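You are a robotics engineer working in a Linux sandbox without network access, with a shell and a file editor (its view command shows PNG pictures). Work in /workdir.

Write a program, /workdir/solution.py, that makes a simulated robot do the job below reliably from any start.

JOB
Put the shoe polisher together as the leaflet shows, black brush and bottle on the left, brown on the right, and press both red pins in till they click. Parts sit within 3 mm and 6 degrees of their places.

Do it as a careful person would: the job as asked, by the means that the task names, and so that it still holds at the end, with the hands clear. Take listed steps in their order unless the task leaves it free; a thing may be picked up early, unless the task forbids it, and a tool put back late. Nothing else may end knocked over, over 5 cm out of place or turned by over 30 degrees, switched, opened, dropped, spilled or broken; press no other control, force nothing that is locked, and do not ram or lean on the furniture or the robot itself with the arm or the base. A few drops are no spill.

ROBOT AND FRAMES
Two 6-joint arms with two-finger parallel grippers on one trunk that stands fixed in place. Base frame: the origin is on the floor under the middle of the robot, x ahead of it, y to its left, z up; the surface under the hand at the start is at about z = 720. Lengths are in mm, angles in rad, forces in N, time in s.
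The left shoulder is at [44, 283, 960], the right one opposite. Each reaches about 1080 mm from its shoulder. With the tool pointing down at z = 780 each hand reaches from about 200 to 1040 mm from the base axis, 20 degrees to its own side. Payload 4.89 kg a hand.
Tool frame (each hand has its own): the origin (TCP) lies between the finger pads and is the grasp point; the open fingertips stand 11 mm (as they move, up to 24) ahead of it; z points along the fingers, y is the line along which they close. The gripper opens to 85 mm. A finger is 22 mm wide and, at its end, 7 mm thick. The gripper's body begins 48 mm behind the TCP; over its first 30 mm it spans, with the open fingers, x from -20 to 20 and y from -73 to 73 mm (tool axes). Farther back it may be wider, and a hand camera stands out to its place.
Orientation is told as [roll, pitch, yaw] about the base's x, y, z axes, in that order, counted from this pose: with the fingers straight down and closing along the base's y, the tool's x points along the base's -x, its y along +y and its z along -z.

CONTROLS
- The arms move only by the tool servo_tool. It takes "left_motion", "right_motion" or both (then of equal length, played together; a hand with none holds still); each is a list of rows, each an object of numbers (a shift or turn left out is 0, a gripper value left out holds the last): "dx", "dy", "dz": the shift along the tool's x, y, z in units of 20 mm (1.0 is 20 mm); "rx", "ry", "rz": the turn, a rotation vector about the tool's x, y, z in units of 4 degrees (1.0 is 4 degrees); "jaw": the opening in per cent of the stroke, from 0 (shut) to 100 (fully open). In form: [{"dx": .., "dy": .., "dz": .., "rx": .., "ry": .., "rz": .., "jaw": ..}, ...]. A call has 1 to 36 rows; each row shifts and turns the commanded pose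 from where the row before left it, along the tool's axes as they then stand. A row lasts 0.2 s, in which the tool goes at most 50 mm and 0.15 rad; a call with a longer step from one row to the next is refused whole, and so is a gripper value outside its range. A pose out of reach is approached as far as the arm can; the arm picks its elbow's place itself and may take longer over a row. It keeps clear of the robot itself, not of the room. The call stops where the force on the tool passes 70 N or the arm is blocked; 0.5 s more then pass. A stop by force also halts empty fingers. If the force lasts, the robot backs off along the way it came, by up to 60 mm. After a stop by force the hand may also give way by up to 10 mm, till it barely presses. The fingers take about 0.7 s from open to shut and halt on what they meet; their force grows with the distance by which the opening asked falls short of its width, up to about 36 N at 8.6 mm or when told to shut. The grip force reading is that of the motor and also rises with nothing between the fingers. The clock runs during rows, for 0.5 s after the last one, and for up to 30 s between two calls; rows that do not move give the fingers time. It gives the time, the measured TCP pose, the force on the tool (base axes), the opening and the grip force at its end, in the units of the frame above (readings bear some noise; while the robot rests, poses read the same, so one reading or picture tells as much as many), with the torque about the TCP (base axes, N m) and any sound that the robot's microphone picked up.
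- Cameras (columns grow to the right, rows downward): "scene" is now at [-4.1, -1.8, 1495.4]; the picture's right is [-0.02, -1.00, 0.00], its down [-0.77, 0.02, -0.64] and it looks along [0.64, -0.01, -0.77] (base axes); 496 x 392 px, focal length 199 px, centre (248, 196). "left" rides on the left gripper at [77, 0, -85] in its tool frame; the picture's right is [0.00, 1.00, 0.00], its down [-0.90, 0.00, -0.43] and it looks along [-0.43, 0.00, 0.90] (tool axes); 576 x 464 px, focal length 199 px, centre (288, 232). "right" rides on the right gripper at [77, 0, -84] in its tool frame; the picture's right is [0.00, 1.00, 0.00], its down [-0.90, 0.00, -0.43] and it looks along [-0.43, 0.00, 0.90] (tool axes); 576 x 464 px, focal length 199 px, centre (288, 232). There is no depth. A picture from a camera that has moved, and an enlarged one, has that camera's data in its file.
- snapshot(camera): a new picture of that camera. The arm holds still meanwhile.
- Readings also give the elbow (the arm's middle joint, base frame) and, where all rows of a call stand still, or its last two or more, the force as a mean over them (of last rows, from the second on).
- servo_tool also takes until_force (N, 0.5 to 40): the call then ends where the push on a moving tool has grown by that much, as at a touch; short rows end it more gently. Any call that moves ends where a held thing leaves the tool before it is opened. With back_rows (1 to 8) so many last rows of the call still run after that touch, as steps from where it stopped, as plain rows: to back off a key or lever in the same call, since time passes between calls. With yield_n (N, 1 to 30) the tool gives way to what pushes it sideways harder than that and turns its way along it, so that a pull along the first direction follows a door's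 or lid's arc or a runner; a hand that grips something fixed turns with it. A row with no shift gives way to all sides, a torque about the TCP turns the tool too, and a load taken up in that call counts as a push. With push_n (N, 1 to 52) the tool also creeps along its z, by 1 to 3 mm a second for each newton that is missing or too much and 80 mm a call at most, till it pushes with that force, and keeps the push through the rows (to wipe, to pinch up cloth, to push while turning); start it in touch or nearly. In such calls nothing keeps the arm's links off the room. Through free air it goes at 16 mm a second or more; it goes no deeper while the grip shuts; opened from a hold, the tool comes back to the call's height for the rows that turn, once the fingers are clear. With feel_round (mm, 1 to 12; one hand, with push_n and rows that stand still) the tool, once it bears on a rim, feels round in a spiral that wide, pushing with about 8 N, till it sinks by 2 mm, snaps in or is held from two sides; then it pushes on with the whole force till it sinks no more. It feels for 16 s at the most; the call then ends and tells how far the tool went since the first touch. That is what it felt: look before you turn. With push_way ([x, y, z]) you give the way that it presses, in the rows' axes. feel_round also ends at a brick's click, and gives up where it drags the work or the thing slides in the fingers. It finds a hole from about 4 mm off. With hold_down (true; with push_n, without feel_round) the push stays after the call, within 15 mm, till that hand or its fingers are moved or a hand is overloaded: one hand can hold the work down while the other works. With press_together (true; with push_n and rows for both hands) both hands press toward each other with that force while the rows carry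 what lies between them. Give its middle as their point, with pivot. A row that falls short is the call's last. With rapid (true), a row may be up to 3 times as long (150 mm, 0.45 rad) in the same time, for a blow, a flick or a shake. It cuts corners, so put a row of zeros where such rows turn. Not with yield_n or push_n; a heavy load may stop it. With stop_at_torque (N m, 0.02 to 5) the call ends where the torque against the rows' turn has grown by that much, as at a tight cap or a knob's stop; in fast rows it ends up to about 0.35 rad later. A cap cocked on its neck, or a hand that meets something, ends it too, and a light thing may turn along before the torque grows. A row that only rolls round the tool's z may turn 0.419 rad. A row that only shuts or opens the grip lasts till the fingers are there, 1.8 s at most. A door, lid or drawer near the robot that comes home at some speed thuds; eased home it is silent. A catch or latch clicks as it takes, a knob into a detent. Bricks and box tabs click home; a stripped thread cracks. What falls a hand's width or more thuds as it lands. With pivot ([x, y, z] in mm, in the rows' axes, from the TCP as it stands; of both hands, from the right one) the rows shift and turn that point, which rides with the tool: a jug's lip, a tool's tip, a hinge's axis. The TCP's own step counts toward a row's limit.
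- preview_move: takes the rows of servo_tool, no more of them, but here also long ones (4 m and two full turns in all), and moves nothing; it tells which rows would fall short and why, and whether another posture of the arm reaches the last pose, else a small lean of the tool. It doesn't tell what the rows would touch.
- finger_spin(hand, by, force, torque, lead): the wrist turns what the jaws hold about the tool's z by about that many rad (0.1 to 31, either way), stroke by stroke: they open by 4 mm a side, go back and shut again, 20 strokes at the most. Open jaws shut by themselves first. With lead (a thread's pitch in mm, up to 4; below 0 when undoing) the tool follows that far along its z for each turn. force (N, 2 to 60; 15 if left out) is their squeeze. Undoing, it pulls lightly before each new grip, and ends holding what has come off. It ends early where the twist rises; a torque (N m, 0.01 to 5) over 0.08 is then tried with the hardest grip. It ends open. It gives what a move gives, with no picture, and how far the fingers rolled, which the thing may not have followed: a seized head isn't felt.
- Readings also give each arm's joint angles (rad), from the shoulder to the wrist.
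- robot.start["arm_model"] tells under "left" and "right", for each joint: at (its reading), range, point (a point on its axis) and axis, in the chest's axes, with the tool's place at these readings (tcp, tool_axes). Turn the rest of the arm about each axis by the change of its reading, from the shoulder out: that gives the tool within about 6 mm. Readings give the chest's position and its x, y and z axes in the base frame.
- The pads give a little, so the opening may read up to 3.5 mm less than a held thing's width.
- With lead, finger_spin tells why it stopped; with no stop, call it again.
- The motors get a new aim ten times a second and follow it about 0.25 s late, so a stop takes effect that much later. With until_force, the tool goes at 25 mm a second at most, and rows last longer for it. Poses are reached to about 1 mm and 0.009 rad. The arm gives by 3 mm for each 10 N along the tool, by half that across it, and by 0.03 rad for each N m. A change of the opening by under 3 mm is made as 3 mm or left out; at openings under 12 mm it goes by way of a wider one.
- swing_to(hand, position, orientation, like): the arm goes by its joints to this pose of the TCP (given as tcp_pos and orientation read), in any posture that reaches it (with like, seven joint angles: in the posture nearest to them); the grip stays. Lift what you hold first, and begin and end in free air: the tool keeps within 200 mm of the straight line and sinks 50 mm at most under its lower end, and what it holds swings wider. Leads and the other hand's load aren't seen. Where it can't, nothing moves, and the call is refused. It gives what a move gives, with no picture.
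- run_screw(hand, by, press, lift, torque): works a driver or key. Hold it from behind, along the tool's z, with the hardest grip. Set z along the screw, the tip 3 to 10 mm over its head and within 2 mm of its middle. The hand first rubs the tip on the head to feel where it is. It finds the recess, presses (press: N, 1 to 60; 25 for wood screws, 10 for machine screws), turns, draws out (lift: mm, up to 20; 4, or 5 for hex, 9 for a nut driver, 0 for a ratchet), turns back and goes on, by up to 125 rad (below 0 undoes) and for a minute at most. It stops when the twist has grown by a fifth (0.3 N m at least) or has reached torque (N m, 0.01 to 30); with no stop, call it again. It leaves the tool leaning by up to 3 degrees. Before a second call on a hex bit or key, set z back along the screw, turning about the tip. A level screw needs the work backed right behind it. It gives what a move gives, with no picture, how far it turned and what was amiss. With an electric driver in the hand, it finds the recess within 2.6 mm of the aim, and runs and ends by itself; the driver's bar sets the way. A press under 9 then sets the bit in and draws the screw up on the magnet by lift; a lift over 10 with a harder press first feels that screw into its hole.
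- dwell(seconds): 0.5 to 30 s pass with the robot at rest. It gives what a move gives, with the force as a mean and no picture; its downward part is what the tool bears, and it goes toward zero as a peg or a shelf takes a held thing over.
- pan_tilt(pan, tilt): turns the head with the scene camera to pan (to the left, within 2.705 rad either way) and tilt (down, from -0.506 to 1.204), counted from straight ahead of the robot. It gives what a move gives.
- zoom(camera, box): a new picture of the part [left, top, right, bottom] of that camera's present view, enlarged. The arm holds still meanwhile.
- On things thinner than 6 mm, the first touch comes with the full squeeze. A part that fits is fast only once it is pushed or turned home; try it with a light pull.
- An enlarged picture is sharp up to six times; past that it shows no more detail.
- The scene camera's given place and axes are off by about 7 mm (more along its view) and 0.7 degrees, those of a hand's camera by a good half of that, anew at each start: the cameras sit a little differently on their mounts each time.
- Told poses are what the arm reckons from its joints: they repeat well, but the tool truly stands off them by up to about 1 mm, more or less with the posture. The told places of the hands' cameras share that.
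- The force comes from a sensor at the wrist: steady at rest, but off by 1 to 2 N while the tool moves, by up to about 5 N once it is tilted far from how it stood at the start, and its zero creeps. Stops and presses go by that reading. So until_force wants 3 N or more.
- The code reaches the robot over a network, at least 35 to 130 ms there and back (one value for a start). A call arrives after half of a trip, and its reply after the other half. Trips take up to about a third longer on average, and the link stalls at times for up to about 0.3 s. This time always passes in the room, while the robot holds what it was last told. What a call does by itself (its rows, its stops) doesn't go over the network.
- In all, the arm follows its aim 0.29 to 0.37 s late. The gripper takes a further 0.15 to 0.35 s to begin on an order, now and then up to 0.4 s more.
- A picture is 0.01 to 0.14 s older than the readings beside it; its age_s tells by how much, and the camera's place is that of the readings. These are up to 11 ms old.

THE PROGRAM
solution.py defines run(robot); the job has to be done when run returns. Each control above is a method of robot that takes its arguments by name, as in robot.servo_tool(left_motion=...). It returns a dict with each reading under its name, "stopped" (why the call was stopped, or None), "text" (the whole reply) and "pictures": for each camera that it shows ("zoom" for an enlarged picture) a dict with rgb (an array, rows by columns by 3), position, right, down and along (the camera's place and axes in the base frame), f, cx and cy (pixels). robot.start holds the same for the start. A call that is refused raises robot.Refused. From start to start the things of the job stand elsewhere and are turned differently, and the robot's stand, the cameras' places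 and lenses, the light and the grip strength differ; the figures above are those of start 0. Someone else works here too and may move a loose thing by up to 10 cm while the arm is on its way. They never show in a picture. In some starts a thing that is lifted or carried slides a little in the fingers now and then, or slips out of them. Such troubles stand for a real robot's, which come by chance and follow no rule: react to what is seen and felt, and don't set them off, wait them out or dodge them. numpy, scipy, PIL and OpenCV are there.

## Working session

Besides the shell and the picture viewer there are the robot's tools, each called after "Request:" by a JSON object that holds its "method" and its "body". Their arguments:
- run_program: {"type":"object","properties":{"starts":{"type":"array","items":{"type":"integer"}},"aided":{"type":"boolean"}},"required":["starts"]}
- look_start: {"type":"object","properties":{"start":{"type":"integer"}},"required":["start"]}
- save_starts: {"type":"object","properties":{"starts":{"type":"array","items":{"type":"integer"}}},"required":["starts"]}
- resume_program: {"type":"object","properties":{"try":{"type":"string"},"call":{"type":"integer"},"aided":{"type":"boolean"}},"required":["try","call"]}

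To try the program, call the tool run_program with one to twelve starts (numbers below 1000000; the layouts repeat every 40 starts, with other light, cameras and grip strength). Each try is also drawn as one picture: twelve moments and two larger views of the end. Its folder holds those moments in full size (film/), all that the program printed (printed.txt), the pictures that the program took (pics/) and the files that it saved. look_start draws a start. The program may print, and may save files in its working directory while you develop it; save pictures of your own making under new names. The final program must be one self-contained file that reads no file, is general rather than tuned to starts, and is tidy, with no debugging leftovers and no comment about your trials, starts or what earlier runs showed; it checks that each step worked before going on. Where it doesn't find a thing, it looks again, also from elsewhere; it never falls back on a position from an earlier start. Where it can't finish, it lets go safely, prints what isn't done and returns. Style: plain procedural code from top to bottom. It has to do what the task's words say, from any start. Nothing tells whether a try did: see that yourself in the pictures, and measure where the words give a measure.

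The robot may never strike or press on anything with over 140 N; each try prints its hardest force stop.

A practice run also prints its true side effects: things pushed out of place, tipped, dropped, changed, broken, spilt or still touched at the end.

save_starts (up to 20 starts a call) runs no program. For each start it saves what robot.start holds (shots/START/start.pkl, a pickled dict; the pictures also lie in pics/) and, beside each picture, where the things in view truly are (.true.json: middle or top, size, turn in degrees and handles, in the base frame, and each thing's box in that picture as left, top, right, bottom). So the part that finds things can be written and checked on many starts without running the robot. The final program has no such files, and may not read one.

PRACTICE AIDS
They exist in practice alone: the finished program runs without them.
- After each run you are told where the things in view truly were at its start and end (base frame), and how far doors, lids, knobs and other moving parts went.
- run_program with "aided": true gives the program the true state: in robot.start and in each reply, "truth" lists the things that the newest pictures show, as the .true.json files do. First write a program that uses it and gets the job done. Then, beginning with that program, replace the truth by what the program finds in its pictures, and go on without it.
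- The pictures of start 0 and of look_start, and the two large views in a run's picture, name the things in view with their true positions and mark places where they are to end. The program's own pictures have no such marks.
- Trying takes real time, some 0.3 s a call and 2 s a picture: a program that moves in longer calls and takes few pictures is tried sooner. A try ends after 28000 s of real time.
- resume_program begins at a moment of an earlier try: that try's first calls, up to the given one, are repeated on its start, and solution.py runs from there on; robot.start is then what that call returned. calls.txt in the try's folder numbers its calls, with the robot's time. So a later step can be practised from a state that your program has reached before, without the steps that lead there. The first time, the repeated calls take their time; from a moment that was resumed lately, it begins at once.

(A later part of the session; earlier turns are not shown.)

```bash
cd /workdir; cat src/10_base.py src/15_shapes.py src/20_motion.py
```

```text
"""Assembles the shoe polisher in the leaflet's order.

Both hand cameras are calibrated on the polisher. Every part is found by fitting
its shape to pictures, gripped in a way that is checked against a model of the
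table, measured again in the fingers, fitted by feel and checked in its place.
Lengths are in mm, angles in rad unless a name says degrees.
"""
from functools import lru_cache

import cv2
import numpy as np
from scipy.spatial import ConvexHull
from scipy.spatial.distance import cdist
from scipy.spatial.transform import Rotation

HANDS = ('left', 'right')
SIDE = {'left': 1, 'right': -1}
X, Y, Z = np.eye(3)
DOWN = np.diag([-1.0, 1.0, -1.0])

state = {}


# ---------------------------------------------------------------- geometry

def vec(*values):
    return np.array(values, float)


def unit(v):
    return v / np.maximum(np.linalg.norm(v, axis=-1, keepdims=True), 1e-9)


def turn(axis, degrees):
    return Rotation.from_rotvec(np.radians(degrees) * np.asarray(axis, float)).as_matrix()


def exp(rotvec):
    return Rotation.from_rotvec(rotvec).as_matrix()


def log(matrix):
    return Rotation.from_matrix(matrix).as_rotvec()


def swing(a, b):
    """The shortest rotation that takes direction a to direction b."""
    axis = np.cross(a, b)
    if np.linalg.norm(axis) < 1e-6:
        return np.eye(3) if a @ b > 0 else turn(unit(np.cross(a, vec(0.3, 0.5, 0.8))), 180)
    return exp(unit(axis) * np.arctan2(np.linalg.norm(axis), a @ b))


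def frame(position=(0, 0, 0), axes=np.eye(3)):
    pose = np.eye(4)
    pose[:3, :3], pose[:3, 3] = axes, position
    return pose


def inv(pose):
    return frame(-pose[:3, :3].T @ pose[:3, 3], pose[:3, :3].T)


def apply(pose, points):
    return np.asarray(points, float) @ pose[:3, :3].T + pose[:3, 3]


def shifted(pose, shift):
    return frame(pose[:3, 3] + shift, pose[:3, :3])


def degrees_between(a, b):
    return np.degrees(np.arccos(np.clip(unit(a) @ unit(b), -1, 1)))


# ---------------------------------------------------------------- shapes

# Ranges of log(red / green), log(blue / green) and log(brightness) in a picture that is balanced on the mat.
COLOURS = {
    'green': ((-3, -0.2), (-1, -0.03), (-4, 2)),
    'red': ((0.75, 4), (-0.6, 0.3), (-2, 2)),
    'yellow': ((-0.05, 0.45), (-4, -0.55), (-1.2, 2)),
    'black': ((-0.3, 0.2), (-0.3, 0.2), (-5, -0.75)),
    'grey': ((-0.12, 0.12), (-0.15, 0.09), (-2.5, 0.1)),
    'brown': ((0.32, 0.8), (-0.9, -0.15), (-3, 0.1)),
    'white': ((-0.11, 0.12), (-0.27, 0.03), (-0.5, 2)),
    'wood': ((0.1, 0.33), (-0.6, -0.18), (-0.8, 2)),
    'metal': ((-0.12, 0.13), (-0.22, 0.08), (-0.5, 2)),
}
MAT_COLOUR = vec(95, 115, 135)
SLAB_ANGLES = np.radians(np.arange(0, 180, 15))
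SLABS = np.vstack([np.c_[np.cos(SLAB_ANGLES), np.sin(SLAB_ANGLES), 0 * SLAB_ANGLES], Z])
SPOKES = np.array([turn(Z, angle) @ X + sign * Z for angle in range(15, 360, 30) for sign in (1, -1)])
ALONG_Y = turn(X, -90)


def block(centre, half, colour='black', radius=0.0, axes=np.eye(3)):
    """A box rounded about its z. One without height is only a line drawn on a face."""
    return {'pose': frame(centre, axes), 'half': vec(*half), 'radius': radius, 'colour': list(COLOURS).index(colour)}


def rod(low, high, radius, colour='black', base=np.eye(4)):
    return block(apply(base, Z * (low + high) / 2), (radius, radius, abs(high - low) / 2), colour, radius, base[:3, :3])


def outline(piece, spacing):
    """Points round a block's waist with their outward normals and the length that each stands for."""
    radius, core = piece['radius'], piece['half'][:2] - piece['radius']
    rows = []
    for quarter in range(4):
        normal = turn(Z, 90 * quarter)[:2, 0]
        ahead = vec(-normal[1], normal[0])
        length = 2 * abs(core @ ahead)
        count = int(np.ceil(length / spacing - 0.3)) + (length > 1)
        rows += [[*(normal * (abs(core @ normal) + radius) + ahead * length * ((k + 0.5) / count - 0.5)),
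                  *normal, length / count] for k in range(count)]
        count = int(np.ceil(1.57 * radius / spacing)) + 2 * (radius > 0)
        for k in range(count):
            spoke = turn(Z, 90 * (quarter + (k + 0.5) / count))[:2, 0]
            rows.append([*(core * (normal + ahead) + radius * spoke), *spoke, 1.57 * radius / count])
    rows = np.array(rows)
    return np.c_[rows[:, :2], 0 * rows[:, 0]], np.c_[rows[:, 2:4], 0 * rows[:, 0]], rows[:, 4]


def levels(half, spacing):
    count = int(np.ceil(2 * half / spacing))
    return (np.arange(count) + 0.5) * 2 * half / max(count, 1) - half


def block_edges(piece, spacing):
    """Rows of point, tangent and the normals of the two faces that meet there."""
    (points, normals, _), height = outline(piece, spacing), piece['half'][2]
    up = np.tile(Z, (len(points), 1))
    tangents = np.cross(up, normals)
    if height == 0:
        return np.stack([points, tangents, up, up], 1)
    rows = [np.stack([points + sign * height * up, tangents, normals, sign * up], 1) for sign in (1, -1)]
    radius, core = piece['radius'], piece['half'] - piece['radius']
    sweep = 10 if radius else 90
    for angle in np.arange(sweep / 2, 360, sweep):
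        spoke, before, after = (turn(Z, angle + part * sweep)[:, 0] for part in (0, -0.5, 0.5))
        rows += [[[core * np.sign(spoke) + radius * spoke + Z * z, Z, before, after]] for z in levels(height, spacing)]
    return np.vstack(rows)


def block_skin(piece, spacing):
    """Surface points, their normals and the area that each stands for."""
    (points, normals, lengths), half = outline(piece, spacing), piece['half']
    heights = levels(half[2], spacing)
    rows = [np.c_[points + Z * z, normals, lengths * 2 * half[2] / len(heights)] for z in heights]
    face = np.array([[x, y, 0] for x in levels(half[0], spacing) for y in levels(half[1], spacing)])
    area = 4 * half[0] * half[1] / len(face)
    face = face[np.linalg.norm(np.maximum(abs(face[:, :2]) - half[:2] + piece['radius'], 0), axis=1) <= piece['radius']]
    rows += [np.c_[face + sign * half[2] * Z, np.tile([0, 0, sign, area], (len(face), 1))] for sign in (1, -1)]
    return np.vstack(rows)


def solids(blocks, pose=np.eye(4)):
    """Each block as the space between 13 pairs of planes."""
    blocks = [piece for piece in blocks if piece['half'][2] > 0]
    places = np.array([pose @ piece['pose'] for piece in blocks])
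    half = np.array([piece['half'] for piece in blocks])
    radius = np.array([[piece['radius']] for piece in blocks])
    axes = places[:, :3, :3].transpose(0, 2, 1)
    corners = (half - radius * (1, 1, 0))[:, None] * np.sign(SPOKES) + radius[:, None] * SPOKES * (1, 1, 0)
    return {'centre': places[:, :3, 3], 'normals': SLABS @ axes, 'support': (half - radius) @ abs(SLABS).T + radius,
            'corners': corners @ axes + places[:, None, :3, 3], 'size': np.linalg.norm(half, axis=1)}


def join(groups):
    return {key: np.concatenate([group[key] for group in groups]) for key in groups[0]}


def slab_distance(across):
    side, end = across[..., :-1].max(-1), across[..., -1]
    return np.where((side > 0) & (end > 0), np.hypot(side, end), np.maximum(side, end))


def distances(group, points):
    """How far each point is from each solid; below zero inside."""
    offsets = np.einsum('nkj,nj->nk', group['normals'], group['centre'])
    across = (points @ group['normals'].reshape(-1, 3).T).reshape(len(points), *offsets.shape) - offsets
    return slab_distance(abs(across) - group['support'])


def distance(group, points):
    return distances(group, points).min(1)


def cloud(points):
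    """Points in small bunches, for a quick test against solids."""
    bunches = [points]
    while len(bunches[0]) > 40:
        bunches = [half for bunch in bunches
                   for half in np.array_split(bunch[np.argsort(bunch[:, np.ptp(bunch, axis=0).argmax()])], 2)]
    bunches = np.array([np.resize(bunch, bunches[0].shape) for bunch in bunches])
    middles = (bunches.max(1) + bunches.min(1)) / 2
    return {'bunches': bunches, 'middles': middles, 'radii': np.linalg.norm(bunches - middles[:, None], axis=2).max(1)}


def clearance(group, points, pose, within):
    """The least distance of a cloud at a pose from the solids, but no more than `within`."""
    middles = apply(pose, points['middles'])
    near = (cdist(middles, group['centre']) - points['radii'][:, None]).min(0) < group['size'] + within
    group = {key: values[near] for key, values in group.items()}
    bunch, solid = np.nonzero(distances(group, middles) - points['radii'][:, None] < within)
    offsets = apply(pose, points['bunches'][bunch]) - group['centre'][solid, None]
    across = abs(offsets @ group['normals'][solid].transpose(0, 2, 1)) - group['support'][solid, None]
    return float(slab_distance(across).min(initial=within))


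def hidden(group, points, eye):
    """Which points lie behind a solid as seen from the eye."""
    rays, centres = points - eye, group['centre'] - eye
    closest = np.clip(rays @ centres.T / (rays ** 2).sum(1)[:, None], 0, 1)[..., None] * rays[:, None]
    ray, solid = np.nonzero(np.linalg.norm(closest - centres, axis=2) < group['size'])
    normals = group['normals'][solid]
    pace = np.einsum('nkj,nj->nk', normals, rays[ray])
    pace = np.where(abs(pace) < 1e-6, 1e-6, pace)
    middle, half = np.einsum('nkj,nj->nk', normals, centres[solid]) / pace, (group['support'][solid] - 0.4) / abs(pace)
    enter, leave = (middle - half).max(1), (middle + half).min(1)
    return np.bincount(ray, (leave > enter) & (enter < 1) & (enter > 0), len(points)) > 0


def shape(blocks, spacing, rests=(np.eye(3),), **facts):
    """What looking and planning need to know of a thing made of blocks; rests are the ways it can lie."""
    edges, skin = [], []
    for piece in blocks:
        others = [other for other in blocks if other is not piece and other['half'][2] > 0]
        axes, flat = piece['pose'][:3, :3], piece['half'][2] == 0
        rows = block_edges(piece, spacing) @ axes.T
        rows[:, 0] += piece['pose'][:3, 3]
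        edges.append(rows[distance(solids(others), rows[:, 0]) > 1.1] if others and not flat else rows)
        if not flat:
            rows = block_skin(piece, spacing)
            rows = np.c_[apply(piece['pose'], rows[:, :3]), rows[:, 3:6] @ axes.T, rows[:, 6],
                         np.full(len(rows), piece['colour'])]
            skin.append(rows[distance(solids(others), rows[:, :3]) > 0.1] if others else rows)
    edges, skin = np.vstack(edges), np.vstack(skin)
    hull = np.vstack([edges[:, 0], skin[:, :3]])
    rng = np.random.default_rng(0)
    return {'sway': 180, **facts, 'blocks': blocks, 'edges': edges, 'skin': skin,
            'hull': hull[ConvexHull(hull).vertices], 'cloud': cloud(hull),
            'few edges': rng.permutation(edges)[:250].astype(np.float32),
            'few skin': rng.permutation(skin)[:170].astype(np.float32),
            'rests': [frame(-Z * (hull @ axes[2]).min(), axes) for axes in rests],
            'size': np.linalg.norm(hull, axis=1).max()}


# The polisher's own frame is the frame of the whole job: origin on the mat under its middle, y along the shaft.
SHAFT_HEIGHT, COLLAR, SHAFT_END = 66.0, 74.0, 179.5
PIN_HOLE, WELL, SOCKET = vec(0, 166.5, 71.8), vec(0, 29, 96.1), vec(62, 116, 30)
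GUARD_MIDDLE = vec(-24, 0, 61)
MAT = block((-10, 0, -4.5), (180, 450, 4.5))
PLATE = block((0, 0, 6), (80, 175, 6), 'grey', 18)
TABLE = block((0, 0, -59), (1500, 1500, 50))


def ring_shape(radius, thickness, colour, spacing, marks=(6.3,)):
    faces = [frame(axes=turn(X, angle)) for angle in (0, 180)]
    lines = [rod(thickness / 2, thickness / 2, mark, base=face) for face in faces for mark in marks]
    return shape([rod(-thickness / 2, thickness / 2, radius, colour)] + lines, spacing, (ALONG_Y, np.eye(3)),
                 kind='ring', radius=radius, thickness=thickness)


def cradle(form, pose):
    """The wooden frame round the foot of a ring that stands on its rim, as a list of solids."""
    if form['kind'] != 'ring' or abs(pose[2, 2]) > 0.5 or pose[2, 3] > form['radius'] + 5:
        return []
    ahead = unit(np.cross(pose[:3, 2], Z))
    half = (min(form['radius'] + 4.5, 36), form['thickness'] / 2 + 6, 3.5 + form['radius'] / 12)
    return [solids([block((*pose[:2, 3], half[2]), half, axes=np.c_[ahead, np.cross(Z, ahead), Z])])]


def bottle_shape(colour):
    return shape([rod(-37, -24, 17, colour), rod(-24, 4, 17, 'white'), rod(4, 16, 17, colour),
                  rod(16, 37.5, 10, colour)], 7, (np.eye(3), ALONG_Y), kind='bottle')


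def guard_shape():
    bends = np.array([[0, 0, 18], [0, 0, 86], [-7.5, 0, 99], [-22, 0, 106], [-52.3, 0, 106]]) - GUARD_MIDDLE
    plates = [block((a + b) / 2, (1.8, 43.8, np.linalg.norm(b - a) / 2), 'green', axes=swing(Z, unit(b - a)))
              for a, b in zip(bends, bends[1:])]
    return shape(plates + [block(vec(0, 0, 9) - GUARD_MIDDLE, (4, 30, 9), 'green'),
                           block(vec(-38.3, 0, 114.6) - GUARD_MIDDLE, (7, 18, 7), 'green')], 10,
                 (turn(Y, -65), np.eye(3), turn(Y, 90), turn(X, 90), turn(X, -90)), kind='guard')


def polisher_shape():
    blocks = [block((0, 0, 54), (55, 60, 42), 'green', 15), PLATE]
    for side in (1, -1):
        shaft = frame(Z * SHAFT_HEIGHT, turn(X, -90 * side))
        blocks += [rod(60, 63, 20, 'metal', shaft), rod(63, COLLAR, 13, 'metal', shaft),
                   rod(COLLAR, SHAFT_END - 3, 6, 'metal', shaft), rod(SHAFT_END, SHAFT_END, 3.3, base=shaft),
                   block(SOCKET * (1, side, 0) + Z * 21, (10.8, 36.8, 9), 'metal'),
                   block(SOCKET * (1, side, 1), (4.5, 30.5, 0)), rod(0, 0, 2.4, base=frame(PIN_HOLE * (1, side, 1))),
                   rod(0, 0, 17.5, base=frame(WELL * (1, side, 1))), rod(0, 0, 23, base=frame(WELL * (1, side, 1)))]
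    return shape(blocks, 11, kind='polisher', sway=40)


def gripper_shape(opening):
    """The hand in its tool frame, as blocks."""
    tip, inner = fingertip(opening), opening / 2
    blocks = [block((0, 0, -75), (20, 42, 27)), rod(-250, -102, 39), block((82, 0, -101), (18, 15, 17)),
              block((45, 0, -108), (20, 15, 8)), block((-42, 0, -103), (13, 20, 19))]
    for side in (1, -1):
        blocks += [block((0, side * (inner + 3.5), tip - 18.75), (11, 3.5, 18.75)),
                   block((0, side * (inner + 10.2), tip - 22), (11, 3.3, 16)),
                   block((0, side * (inner + 17), tip - 48), (15, 14, 10)),
                   block((0, side * (inner / 2 + 36), tip / 2 - 74), (19.5, 15 + inner / 8, tip / 2 + 16))]
    return blocks


def fingertip(opening):
    """How far the fingertips stand ahead of the TCP."""
    return np.sqrt(57.15 ** 2 - (opening / 2 - 5.2) ** 2) - 32.3


SHAPES = {
    'polisher': polisher_shape(),
    'flange': ring_shape(19, 8, 'metal', 5),
    'black brush': ring_shape(44, 30, 'black', 11, (6.3, 22)),
    'brown brush': ring_shape(44, 30, 'brown', 11, (6.3, 22)),
    'spacer': ring_shape(13, 16, 'yellow', 5),
    'buff': ring_shape(43, 22, 'white', 11),
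    'pin': shape([rod(-8, 8, 7, 'red'), rod(-28, -8, 1.8, 'metal')], 3, (ALONG_Y, turn(X, 180)), kind='pin'),
    'black bottle': bottle_shape('black'),
    'brown bottle': bottle_shape('brown'),
    'guard': guard_shape(),
    'post': shape([rod(-11, 11, 7.5, 'wood'), rod(11, 11, 2.4)], 4, kind='fixture'),
    'stand': shape([block((0, 0, 0), (10.5, 36.5, 8), 'wood'), block((0, 0, 8), (4.7, 30.7, 0))], 7, kind='fixture'),
    'leaflet': shape([block((0, 0, 0), (152, 210, 1.5), 'white')], 24, (turn(Y, -60),), kind='fixture', sway=20),
}


# ---------------------------------------------------------------- arm

SHOULDER = vec(60, 420, 960)
WRIST_OFFSET, UPPER_ARM, FOREARM, WRIST_LINK, TOOL_LENGTH = 134, 425, 392, 100, 242


def posture(hand, pose):
    """The wrist's roll and the places of the arm's joints for a tool pose, or None if it is out of easy reach."""
    mirror, base = vec(1, SIDE[hand], 1), state['base'][hand]
    pose = base @ pose
    along, across = pose[:3, 2] * mirror, pose[:3, 0] * mirror
    wrist = pose[:3, 3] * mirror - TOOL_LENGTH * along
    offset = wrist - SHOULDER
    radius = np.hypot(offset[0], offset[1])
    if radius < 210 or wrist[0] < 190 or wrist[1] < -300:
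        return None
    bearing = np.arctan2(offset[1], offset[0]) + np.arcsin(WRIST_OFFSET / radius)
    ahead, normal = vec(np.cos(bearing), np.sin(bearing), 0), vec(-np.sin(bearing), np.cos(bearing), 0)
    if abs(along @ normal) > 0.9:
        return None
    link = unit((along @ ahead) * Z - along[2] * ahead)
    knuckle = wrist - WRIST_LINK * link + WRIST_OFFSET * normal
    out, up = (knuckle - SHOULDER) @ ahead, knuckle[2] - SHOULDER[2]
    span = np.hypot(out, up)
    roll = np.arctan2(np.linalg.det([link, across, along]), -link @ across)
    if not 230 < span < UPPER_ARM + FOREARM - 8 or out < 60 or abs(roll) > 2.97:
        return None
    lift = np.arctan2(up, out) + np.arccos((UPPER_ARM ** 2 + span ** 2 - FOREARM ** 2) / (2 * UPPER_ARM * span))
    elbow = SHOULDER + UPPER_ARM * (np.cos(lift) * ahead + np.sin(lift) * Z)
    joints = np.array([wrist, wrist - WRIST_LINK * link, knuckle, (knuckle + elbow) / 2]) * mirror
    return {'roll': roll, 'bearing': bearing, 'joints': apply(inv(base), joints)}


def tool(hand):
    """The measured pose of a tool."""
    reply = state['reply']
    axes = Rotation.from_euler('xyz', reply[hand + '_orientation']).as_matrix() @ DOWN
    return inv(state['base'][hand]) @ frame(reply[hand + '_tcp_pos'], axes)


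def gap(hand):
    return state['reply'][hand + '_finger_gap']


def between(hand, start, end, step=35.0):
    """Poses on the straight way from start to end; the wrist rolls the way its joint allows."""
    lean = [log(swing(-Z, pose[:3, 2])) for pose in (start, end)]
    upright = [exp(-tilt) @ pose[:3, :3] @ DOWN for tilt, pose in zip(lean, (start, end))]
    yaw = [np.arctan2(axes[1, 0], axes[0, 0]) for axes in upright]
    spin = (yaw[1] - yaw[0] + np.pi) % (2 * np.pi) - np.pi
    arms = [posture(hand, pose) for pose in (start, end)]
    if all(arms):
        wanted = SIDE[hand] * sum(sign * (arm['roll'] + arm['bearing']) for sign, arm in zip((-1, 1), arms))
        spin += 2 * np.pi * np.round((wanted - spin) / (2 * np.pi))
    shift = end[:3, 3] - start[:3, 3]
    angle = np.degrees(np.hypot(spin, np.linalg.norm(lean[1] - lean[0])))
    count = int(np.ceil(max(np.linalg.norm(shift) / step, angle / 7, 0.5)))
    return [frame(start[:3, 3] + t * shift,
                  exp(lean[0] + t * (lean[1] - lean[0])) @ exp(Z * (yaw[0] + t * spin)) @ DOWN)
            for t in np.arange(1, count + 1) / count]


def play(hand, poses, opening=None, **options):
    """Runs the tool through closely spaced poses and keeps track of its commanded pose."""
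    for first in range(0, len(poses), 36):
        rows, start = [], state['aim'][hand]
        aim = start
        for pose in poses[first:first + 36]:
            step = inv(aim) @ pose
            values = [*step[:3, 3] / 20, *np.degrees(log(step[:3, :3])) / 4]
            rows.append(dict(zip(('dx', 'dy', 'dz', 'rx', 'ry', 'rz'), (round(float(v), 5) for v in values))))
            aim = pose
        if opening is not None:
            rows[0]['jaw'] = float(np.clip(opening / 0.85, 0, 100))
        reply = state['reply'] = state['robot'].servo_tool(**{hand + '_motion': rows}, **options)
        state['heard'] += reply['text'].lower()
        now = tool(hand)
        if reply['stopped'] or 'push_n' in options:
            way = unit(aim[:3, 3] - start[:3, 3])
            on_line = shifted(start, way * (way @ (now[:3, 3] - start[:3, 3])))
            straight = 'push_n' not in options and np.allclose(on_line[:3, :3], now[:3, :3], atol=0.03)
            state['aim'][hand] = on_line if straight and np.linalg.norm(on_line - now) < 2.5 else now
            return reply['stopped']
        if np.linalg.norm(reply[hand + '_contact_force']) < 4:
            miss, twist = now[:3, 3] - aim[:3, 3], log(now[:3, :3] @ aim[:3, :3].T)
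            aim = frame(aim[:3, 3] + miss - np.clip(miss, -0.55, 0.55),
                        exp(twist - np.clip(twist, -0.005, 0.005)) @ aim[:3, :3])
        state['aim'][hand] = aim
    return None


def move(hand, *targets, step=35.0, opening=None, rest=0, **options):
    """Goes through the target poses in straight lines; returns why it stopped early, if it did."""
    poses = [state['aim'][hand]]
    for target in targets:
        poses += between(hand, poses[-1], target, step)
    return play(hand, poses[1:] + poses[-1:] * rest, opening, **options)


def set_jaw(hand, opening):
    play(hand, [state['aim'][hand]] * (3 + int(abs(opening - gap(hand)) / 22)), opening)
```

```bash
cd /workdir; cat src/30_fit.py src/35_search.py
```

```text
# ---------------------------------------------------------------- pictures

EDGE_BINS = 8


def likeness(rgb):
    """For each colour, how well every pixel fits it, from -1 to 1."""
    bluish = (rgb[..., 2] > 1.25 * rgb[..., 0] + 3) & (rgb[..., 2] > 1.08 * rgb[..., 1])
    mat = np.median(rgb[bluish], 0) if bluish.mean() > 0.04 else MAT_COLOUR
    red, green, blue = cv2.split(cv2.GaussianBlur(rgb, (0, 0), 0.8) * (MAT_COLOUR / mat).astype(np.float32) + 6)
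    traits = np.log(red / green), np.log(blue / green), np.log((red + green + blue) / 360)
    return np.array([np.clip(np.min([np.minimum(trait - low, high - trait) / softness for trait, (low, high), softness
                                     in zip(traits, ranges, (0.04, 0.04, 0.2))], 0), -1, 1)
                     for ranges in COLOURS.values()])


def develop(camera, picture):
    """Turns a picture into a view: its camera, its colours, its gradients and its edge strength by direction."""
    axes = np.array([picture['right'], picture['down'], picture['along']]).T
    rgb = np.asarray(picture['rgb'], np.float32)
    soft = cv2.GaussianBlur(np.sqrt(rgb + 4), (0, 0), 1.0)
    slope = [cv2.Sobel(soft, -1, *order, ksize=1, scale=0.5) for order in ((1, 0), (0, 1))]
    xx, xy, yy = ((slope[a] * slope[b]).sum(2) for a, b in ((0, 0), (0, 1), (1, 1)))
    across = [np.sqrt(np.maximum(c * c * xx + 2 * c * s * xy + s * s * yy, 0))
              for c, s in ((float(np.cos(a)), float(np.sin(a))) for a in np.arange(EDGE_BINS) * np.pi / EDGE_BINS)]
    edges = [np.clip((across[k] - 2 * across[k - EDGE_BINS // 2] - 0.1) / 0.4, 0, 1) for k in range(EDGE_BINS)]
    return {'camera': camera, 'told': frame(picture['position'], Rotation.from_matrix(axes).as_matrix()),
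            'f': picture['f'], 'centre': vec(picture['cx'], picture['cy']) - 0.5, 'limit': vec(*rgb.shape[1::-1]) - 1,
            'rgb': rgb, 'slope': slope, 'edges': np.array(edges), 'colours': likeness(rgb), 'screens': []}


def viewpoint(view):
    return inv(state['base'][view['camera']]) @ view['told'] @ state['mount'][view['camera']]


def project(view, points):
    """Pixels of points that are given in the camera's frame."""
    return view['centre'] + view['f'] * points[..., :2] / np.maximum(points[..., 2:], 1)


def in_picture(view, pixels, margin=3):
    return ((pixels > margin) & (pixels < view['limit'] - margin)).all(-1)


def lookup(maps, layer, pixels):
    columns, rows = (np.clip(np.rint(pixels[..., k]), 0, maps.shape[2 - k] - 1).astype(int) for k in (0, 1))
    return maps[layer, rows, columns]


def blurred(maps, sigma):
    return np.array([cv2.GaussianBlur(layer, (0, 0), sigma) for layer in maps])


def showing(edges, eyes):
    """Edges that show from an eye: outlines, and sharp creases between two faces that are seen."""
    first, second = (eyes @ edges[:, k].T > (edges[:, k] * edges[:, 0]).sum(1) for k in (2, 3))
    smooth = abs((edges[:, 2] * edges[:, 3]).sum(-1) - 0.9) < 0.095
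    return (first != second) | (first & second & ~smooth)


def edge_normals(points, tangents):
    """Directions across edges in the picture, from points and tangents in the camera's frame."""
    along = tangents[..., :2] * points[..., 2:] - points[..., :2] * tangents[..., 2:]
    return unit(along[..., ::-1] * (-1, 1))


def edge_bins(normals):
    return np.rint(np.arctan2(normals[..., 1], normals[..., 0]) * EDGE_BINS / np.pi).astype(int) % EDGE_BINS


def visible_edges(form, pose, view, others):
    """The edges of a shape at a pose that nothing hides in this view."""
    camera = viewpoint(view)
    eye = camera[:3, 3]
    edges = form['edges'][showing(form['edges'], apply(inv(pose), eye))]
    points = apply(pose, edges[:, 0])
    seen = apply(inv(camera), points)
    free = in_picture(view, project(view, seen)) & (seen[:, 2] > 25)
    screens = join([solids(form['blocks'], pose)] + others + view['screens'])
    free[free] = ~hidden(screens, points[free], eye)
    return edges[free]


# ---------------------------------------------------------------- fitting shapes to edges

def best_shift(view, pixels, normals, span):
    """The shift in the picture, up to span pixels, that lays an outline on the most edges."""
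    step = max(1.0, span / 24)
    steps = np.arange(-span, span + 0.1, step)
    shifts = np.stack(np.meshgrid(steps, steps), -1).reshape(-1, 2)
    hits = lookup(blurred(view['edges'], 1.2 * step), edge_bins(normals), pixels + shifts[:, None]).mean(1)
    return shifts[np.argmax(hits * (1 - 0.15 * ((shifts / span) ** 2).sum(1)))]


def nearest_edges(view, pixels, normals, reach):
    """For each point, how far along its normal the likeliest edge lies, and whether there is one."""
    spread = np.linspace(-1, 1, 25)
    probes = (pixels[:, None] + (reach[:, None] * spread)[..., None] * normals[:, None]).astype(np.float32)
    dx, dy = (cv2.remap(layer, probes[..., 0], probes[..., 1], cv2.INTER_CUBIC) for layer in view['slope'])
    nx, ny = normals[:, 0, None, None], normals[:, 1, None, None]
    across, along = np.linalg.norm(dx * nx + dy * ny, axis=2), np.linalg.norm(dy * nx - dx * ny, axis=2)
    before, here, after = across[:, :-2], across[:, 1:-1], across[:, 2:]
    peaks = (here > before) & (here >= after) & (here > 0.13) & (here > 1.5 * along[:, 1:-1])
    pick = np.arange(len(pixels)), (peaks * np.minimum(here, 0.8) * np.exp(-1.2 * spread[1:-1] ** 2)).argmax(1)
    fraction = 0.5 * (before - after)[pick] / np.minimum((before - 2 * here + after)[pick], -1e-6)
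    return reach * (spread[1:-1][pick[1]] + np.clip(fraction, -1, 1) / 12), peaks[pick]


def nudge(values):
    return frame(values[:3], exp(np.radians(values[3:6])))


def fit(form, pose, views, doubt, others=(), span=0.0, reaches=(3, 2, 1.2, 0.8), basis=np.eye(4), mount_doubt=None):
    """Moves a shape till its edges lie on those in the views.

    doubt tells how far the pose may be off, in mm and degrees about the basis (a frame of the shape).
    With span, each view is first searched that many mm around. With mount_doubt the camera's seat is
    fitted as well. Returns the pose, the share of edge points that found their edge, and the seat's change.
    """
    doubt = np.maximum(np.r_[doubt, mount_doubt or ()], 1e-3)
    values, support = np.zeros(len(doubt)), 0.0
    cameras = [inv(viewpoint(view)) for view in views]

    def moved(x):
        return pose @ basis @ nudge(x) @ inv(basis), nudge(x[6:]) if mount_doubt else np.eye(4)

    def misses(x):
        placed, seat = moved(x)
        return np.concatenate([((project(view, apply(inv(seat) @ camera @ placed, points)) - targets) * weights).sum(1)
                               for view, camera, points, targets, weights in matches])

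    for stage, reach in enumerate(reaches):
        placed, seat = moved(values)
        matches, total = [], 0
        for view, camera in zip(views, cameras):
            edges = visible_edges(form, placed, view, list(others))
            if len(edges) < 6:
                continue
            into = inv(seat) @ camera @ placed
            seen = apply(into, edges[:, 0])
            pixels, normals = project(view, seen), edge_normals(seen, edges[:, 1] @ into[:3, :3].T)
            scale = view['f'] / seen[:, 2]
            if span and stage == 0:
                pixels = pixels + best_shift(view, pixels, normals, span * np.median(scale))
            offsets, found = nearest_edges(view, pixels, normals, np.maximum(reach * scale, 2.0))
            weights = normals / np.maximum(0.3 * reach * scale, 0.5)[:, None]
            matches.append((view, camera, edges[found, 0], (pixels + offsets[:, None] * normals)[found], weights[found]))
            total += len(edges)
        if total == 0:
            return pose, 0.0, np.eye(4)
        for _ in range(2):
            miss = misses(values)
            slopes = np.stack([(misses(values + 1e-3 * step) - miss) / 1e-3 for step in np.eye(len(values))], 1)
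            change = np.zeros(len(values))
            for repeat in range(8):
                trust = 0.25 / (1 + (miss + slopes @ change) ** 2) if repeat else np.full(len(miss), 0.1)
                change = -np.linalg.solve(slopes.T @ (slopes * trust[:, None]) + np.diag(doubt ** -2),
                                          slopes.T @ (trust * miss) + values / doubt ** 2)
            values = values + change
        support = np.sum(abs(misses(values)) < 2) / total
    placed, seat = moved(values)
    return placed, support, seat


# ---------------------------------------------------------------- searching

FAIR, SURE = 0.5, 0.68


def over(piece, points):
    return (abs(points[..., :2] - piece['pose'][:2, 3]) < piece['half'][:2]).all(-1)


def ground(points):
    """The height of what lies under points: the polisher's plate, the mat or the table."""
    return np.where(over(PLATE, points), 12.0, np.where(over(MAT, points), 0.0, -9.0))


def sharpness(view, point):
    """Pixels for each mm at a point, or 0 where the view doesn't hold it."""
    camera = viewpoint(view)
    seen = apply(inv(camera), point)
    covered = view['screens'] and hidden(join(view['screens']), point[None], camera[:3, 3])[0]
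    return view['f'] / seen[2] if seen[2] > 25 and in_picture(view, project(view, seen)) and not covered else 0.0


def open_pixels(view, others):
    """Where in a view no known thing is; what is flat doesn't count."""
    mask = np.ones(view['edges'].shape[1:], np.uint8)
    into = inv(viewpoint(view))
    for group in others + view['screens']:
        for corners in group['corners'][group['corners'][..., 2].max(1) > 15]:
            seen = apply(into, corners)
            if (seen[:, 2] > 8).sum() > 2:
                pixels = np.clip(project(view, seen[seen[:, 2] > 8]), -8000, 8000)
                cv2.fillConvexPoly(mask, cv2.convexHull(np.rint(pixels).astype(np.int32)), 0)
    return mask.astype(np.float32)


def evidence(form, view, others, spot):
    """A view's colours and edges round a spot, without the known things, at two scales that suit the shape."""
    into = inv(viewpoint(view))
    seen = apply(into, spot)
    size = form['size'] * view['f'] / max(seen[2], 60)
    low, high = (np.clip(project(view, seen) + sign * 3 * size, 0, view['limit'] - 8).astype(int) for sign in (-1, 1))
    window = np.s_[low[1]:high[1] + 8, low[0]:high[0] + 8]
    mask, shrink = open_pixels(view, others)[window], min(1.0, 45 / size)
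    colours, edges = (np.array([cv2.resize(layer[window] * mask, None, fx=shrink, fy=shrink, interpolation=cv2.INTER_AREA)
                                for layer in layers]) for layers in (view['colours'], view['edges']))
    scales = []
    for sigma in (max(0.09 * size * shrink, 1.3), max(0.03 * size * shrink, 0.8)):
        lines = blurred(edges, sigma)
        lines = np.clip((lines - 0.6 * lines.mean(0)) * (1 + sigma), 0, 1)
        scales.append([np.pad(maps, ((0, 0), (1, 1), (1, 1))) for maps in (blurred(colours, sigma), lines)])
    return {'into': into, 'f': view['f'] * shrink, 'centre': (view['centre'] - low + 0.5) * shrink + 0.5, 'scales': scales}


def rate(form, poses, clues, scale):
    """How well a shape at each of many poses explains the colours and edges."""
    skin, edges = form['few skin'], form['few edges']
    total = np.zeros(len(poses))
    for clue in clues:
        colours, lines = clue['scales'][scale]
        placed = (clue['into'] @ poses).astype(np.float32)
        axes, origins = placed[:, :3, :3].transpose(0, 2, 1), placed[:, None, :3, 3]
        eyes = -(origins @ placed[:, :3, :3])
        facing = np.maximum((unit(eyes[:, 0]) @ skin[:, 3:6].T), 0) * skin[:, 6]
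        shades = lookup(colours, skin[:, 7].astype(int), project(clue, skin[:, :3] @ axes + origins))
        total += (facing * shades).sum(1) / (0.5 * facing.sum(1) + skin[:, 6].sum() / 8)
        which, edge = np.nonzero(showing(edges, eyes[:, 0]))
        seen, tangents = ((edges[:, k] @ axes)[which, edge] for k in (0, 1))
        seen += origins[which, 0]
        hits = lookup(lines, edge_bins(edge_normals(seen, tangents)), project(clue, seen))
        total += 2 * np.bincount(which, hits, len(poses)) / np.maximum(np.bincount(which, None, len(poses)), 1)
    return total / len(clues)


def jostle(poses, mm, degrees, rng):
    """Copies of poses, each shifted and turned at random; mm and degrees are the spreads along x, y, z."""
    moved = poses.copy()
    moved[:, :3, 3] += rng.normal(0, 1, (len(poses), 3)) * mm
    moved[:, :3, :3] = exp(np.radians(rng.normal(0, 1, (len(poses), 3)) * degrees)) @ poses[:, :3, :3]
    return moved


def best_poses(form, spot, clues, rng):
    """The poses near a spot that explain the views best: many tries, of which the better ones are refined."""
    size, count, leans = form['size'], 900, form['kind'] == 'guard'
    floor = 0.0 if form['kind'] == 'polisher' else ground(spot)
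    tries = []
    for rest in form['rests']:
        poses = np.tile(shifted(rest, vec(*spot[:2], floor)), (count, 1, 1))
        poses[:, :3, :3] = exp(np.radians(form['sway']) * rng.uniform(-1, 1, (count, 1)) * Z) @ rest[:3, :3]
        poses = jostle(poses, vec(0.25, 0.25, 0) * size, 0, rng)
        if leans:
            poses[::2] = jostle(poses[::2], 0, vec(18, 18, 0), rng)
            poses[::2, 2, 3] = floor - (poses[::2, 2, :3] @ form['hull'].T).min(1)
        tries.append(poses[np.argsort(-rate(form, poses, clues, 0))[:40 // len(form['rests'])]])
    poses = np.vstack(tries)
    for stage, spread in enumerate((1, 1, 0.7, 0.7, 0.5, 0.5, 0.35, 0.25, 0.2, 0.12, 0.08)):
        free = leans or stage > 5 and form['kind'] in ('ring', 'pin')
        brood = jostle(np.repeat(poses, 24, 0), spread * size * vec(0.12, 0.12, 0.08 * free),
                       spread * vec(7 * free, 7 * free, min(12, form['sway'] / 6)), rng).reshape(-1, 24, 4, 4)
        brood[:, 0] = poses
        scores = rate(form, brood.reshape(-1, 4, 4), clues, int(stage > 5)).reshape(-1, 24)
        order = np.argsort(-scores.max(1))[:max(int(0.75 * len(poses)), 4)]
        poses = brood[order, scores[order].argmax(1)]
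    return poses[:2]


def colour_marks(form, pose, views, others):
    """The share of a shape's visible skin that has its colour, and of the space just round it that hasn't."""
    skin = form['few skin']
    points, normals = apply(pose, skin[:, :3]), skin[:, 3:6] @ pose[:3, :3].T
    screens = others + cradle(form, pose) + [solids([TABLE])]
    inside, outside, witnesses = np.full(2, 1e-6), np.full(2, 1e-6), 0
    for view in views:
        camera = viewpoint(view)
        weights = np.maximum((unit(camera[:3, 3] - points) * normals).sum(1), 0) * skin[:, 6]
        seen = apply(inv(camera), points)
        pixels = project(view, seen)
        free = in_picture(view, pixels) & (seen[:, 2] > 25) & (weights > 0)
        free[free] = ~hidden(join(screens + view['screens']), points[free], camera[:3, 3])
        shades = (lookup(view['colours'], skin[free, 7].astype(int), pixels[free]) + 1) / 2
        inside += weights[free] @ shades, weights[free].sum()
        if weights[free].sum() > 0.25 * weights.sum():
            witnesses += 1
            contour = cv2.convexHull(project(view, apply(inv(camera) @ pose, form['hull'])).astype(np.float32))[:, 0]
            contour = np.linspace(contour, np.roll(contour, 1, 0), 4, endpoint=False)
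            lengths = np.linalg.norm(contour[1] - contour[0], axis=1) / np.ptp(contour[0], axis=0).max()
            spokes = contour - pixels.mean(0)
            halo = contour + 0.15 * spokes + 2 * unit(spokes)
            weights = lengths * in_picture(view, halo) * lookup(open_pixels(view, others)[None], 0, halo)
            outside += (weights * (1 - lookup(view['colours'], form['blocks'][0]['colour'], halo)) / 2).sum(), weights.sum()
    return (inside[0] / inside[1], outside[0] / outside[1]) if witnesses >= min(2, len(views)) else (0.0, 0.0)


def settle(form, pose, views, others, doubt, span=0.0, basis=np.eye(4)):
    """Fits a shape from a rough pose; returns the pose and a mark from 0 to 1 for how well it fits."""
    reach = np.clip(form['size'] / 12, 2, 4)
    pose, support, _ = fit(form, pose, views, doubt, others + cradle(form, pose), span,
                           (reach, reach, 0.7 * reach, 1.2, 0.9), basis)
    inside, outside = colour_marks(form, pose, views, others)
    return pose, float(np.sqrt(support * inside * outside))


def colour_votes(form, views, others, spots):
    """For a grid of spots, how much more the views show the shape's colour there than round about."""
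    votes = np.zeros(spots.shape[:2])
    maps = []
    for view in views:
        mask = open_pixels(view, others)
        sigma = 0.2 * form['size'] * view['f'] / max(np.linalg.norm(viewpoint(view)[:3, 3] - spots, axis=2).min(), 150)
        maps.append(blurred([mask * (view['colours'][form['blocks'][0]['colour']] + 1) / 2, mask], np.clip(sigma, 1, 14)))
    for rest in form['rests'][:2]:
        points = spots + (ground(spots) + rest[2, 3])[..., None] * Z
        sums = np.zeros((2, *votes.shape))
        for view, pair in zip(views, maps):
            seen = apply(inv(viewpoint(view)), points)
            pixels = project(view, seen)
            sums += [lookup(pair, k, pixels) * in_picture(view, pixels) * (seen[..., 2] > 25) for k in (0, 1)]
        votes = np.maximum(votes, sums[0] / (sums[1] + 0.7))
    return votes - 0.8 * cv2.GaussianBlur(votes, (0, 0), 6)


def seek(form, views, others, low, high, count=1):
    """Looks for things of one shape between two corners on the table; returns (pose, mark), the best first."""
    rng = np.random.default_rng(len(views))
    step = max(form['size'] / 4, 4.0)
    spots = np.stack(np.meshgrid(np.arange(low[0], high[0], step), np.arange(low[1], high[1], step), 0.0), -1)[:, :, 0]
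    untried = np.ones(spots.shape[:2], bool)
    found, known = [], list(others)
    votes = colour_votes(form, views, known, spots)
    for _ in range(2 * count + 3):
        peak = np.unravel_index((votes * untried).argmax(), votes.shape)
        if votes[peak] * untried[peak] < 0.07 or sum(mark > SURE for _, mark in found) >= count:
            break
        untried &= np.linalg.norm(spots - spots[peak], axis=2) > form['size']
        spot = spots[peak] + form['rests'][0][:3, 3]
        near = sorted((view for view in views if sharpness(view, spot)), key=lambda view: -sharpness(view, spot))[:4]
        if not near:
            continue
        tries = best_poses(form, spot, [evidence(form, view, known, spot) for view in near], rng)
        pose, mark = max((settle(form, pose, near, known, (4, 4, 4, 6, 6, 6)) for pose in tries), key=lambda pair: pair[1])
        points = apply(pose, form['few skin'][:, :3])
        clash = known and (distance(join(known), points) < 0.5).mean() > 0.25
        lowest = points[:, 2].min()
        state.get('trace', []).append((spot.round(), round(votes[peak], 2), pose[:3, 3].round(), round(mark, 2), clash, round(lowest)))
        if mark > FAIR and not clash and -14 < lowest < 30:
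            found.append((pose, mark))
            known.append(solids(form['blocks'], pose))
            votes = colour_votes(form, views, known, spots)
    return sorted(found, key=lambda pair: -pair[1])[:count]
```

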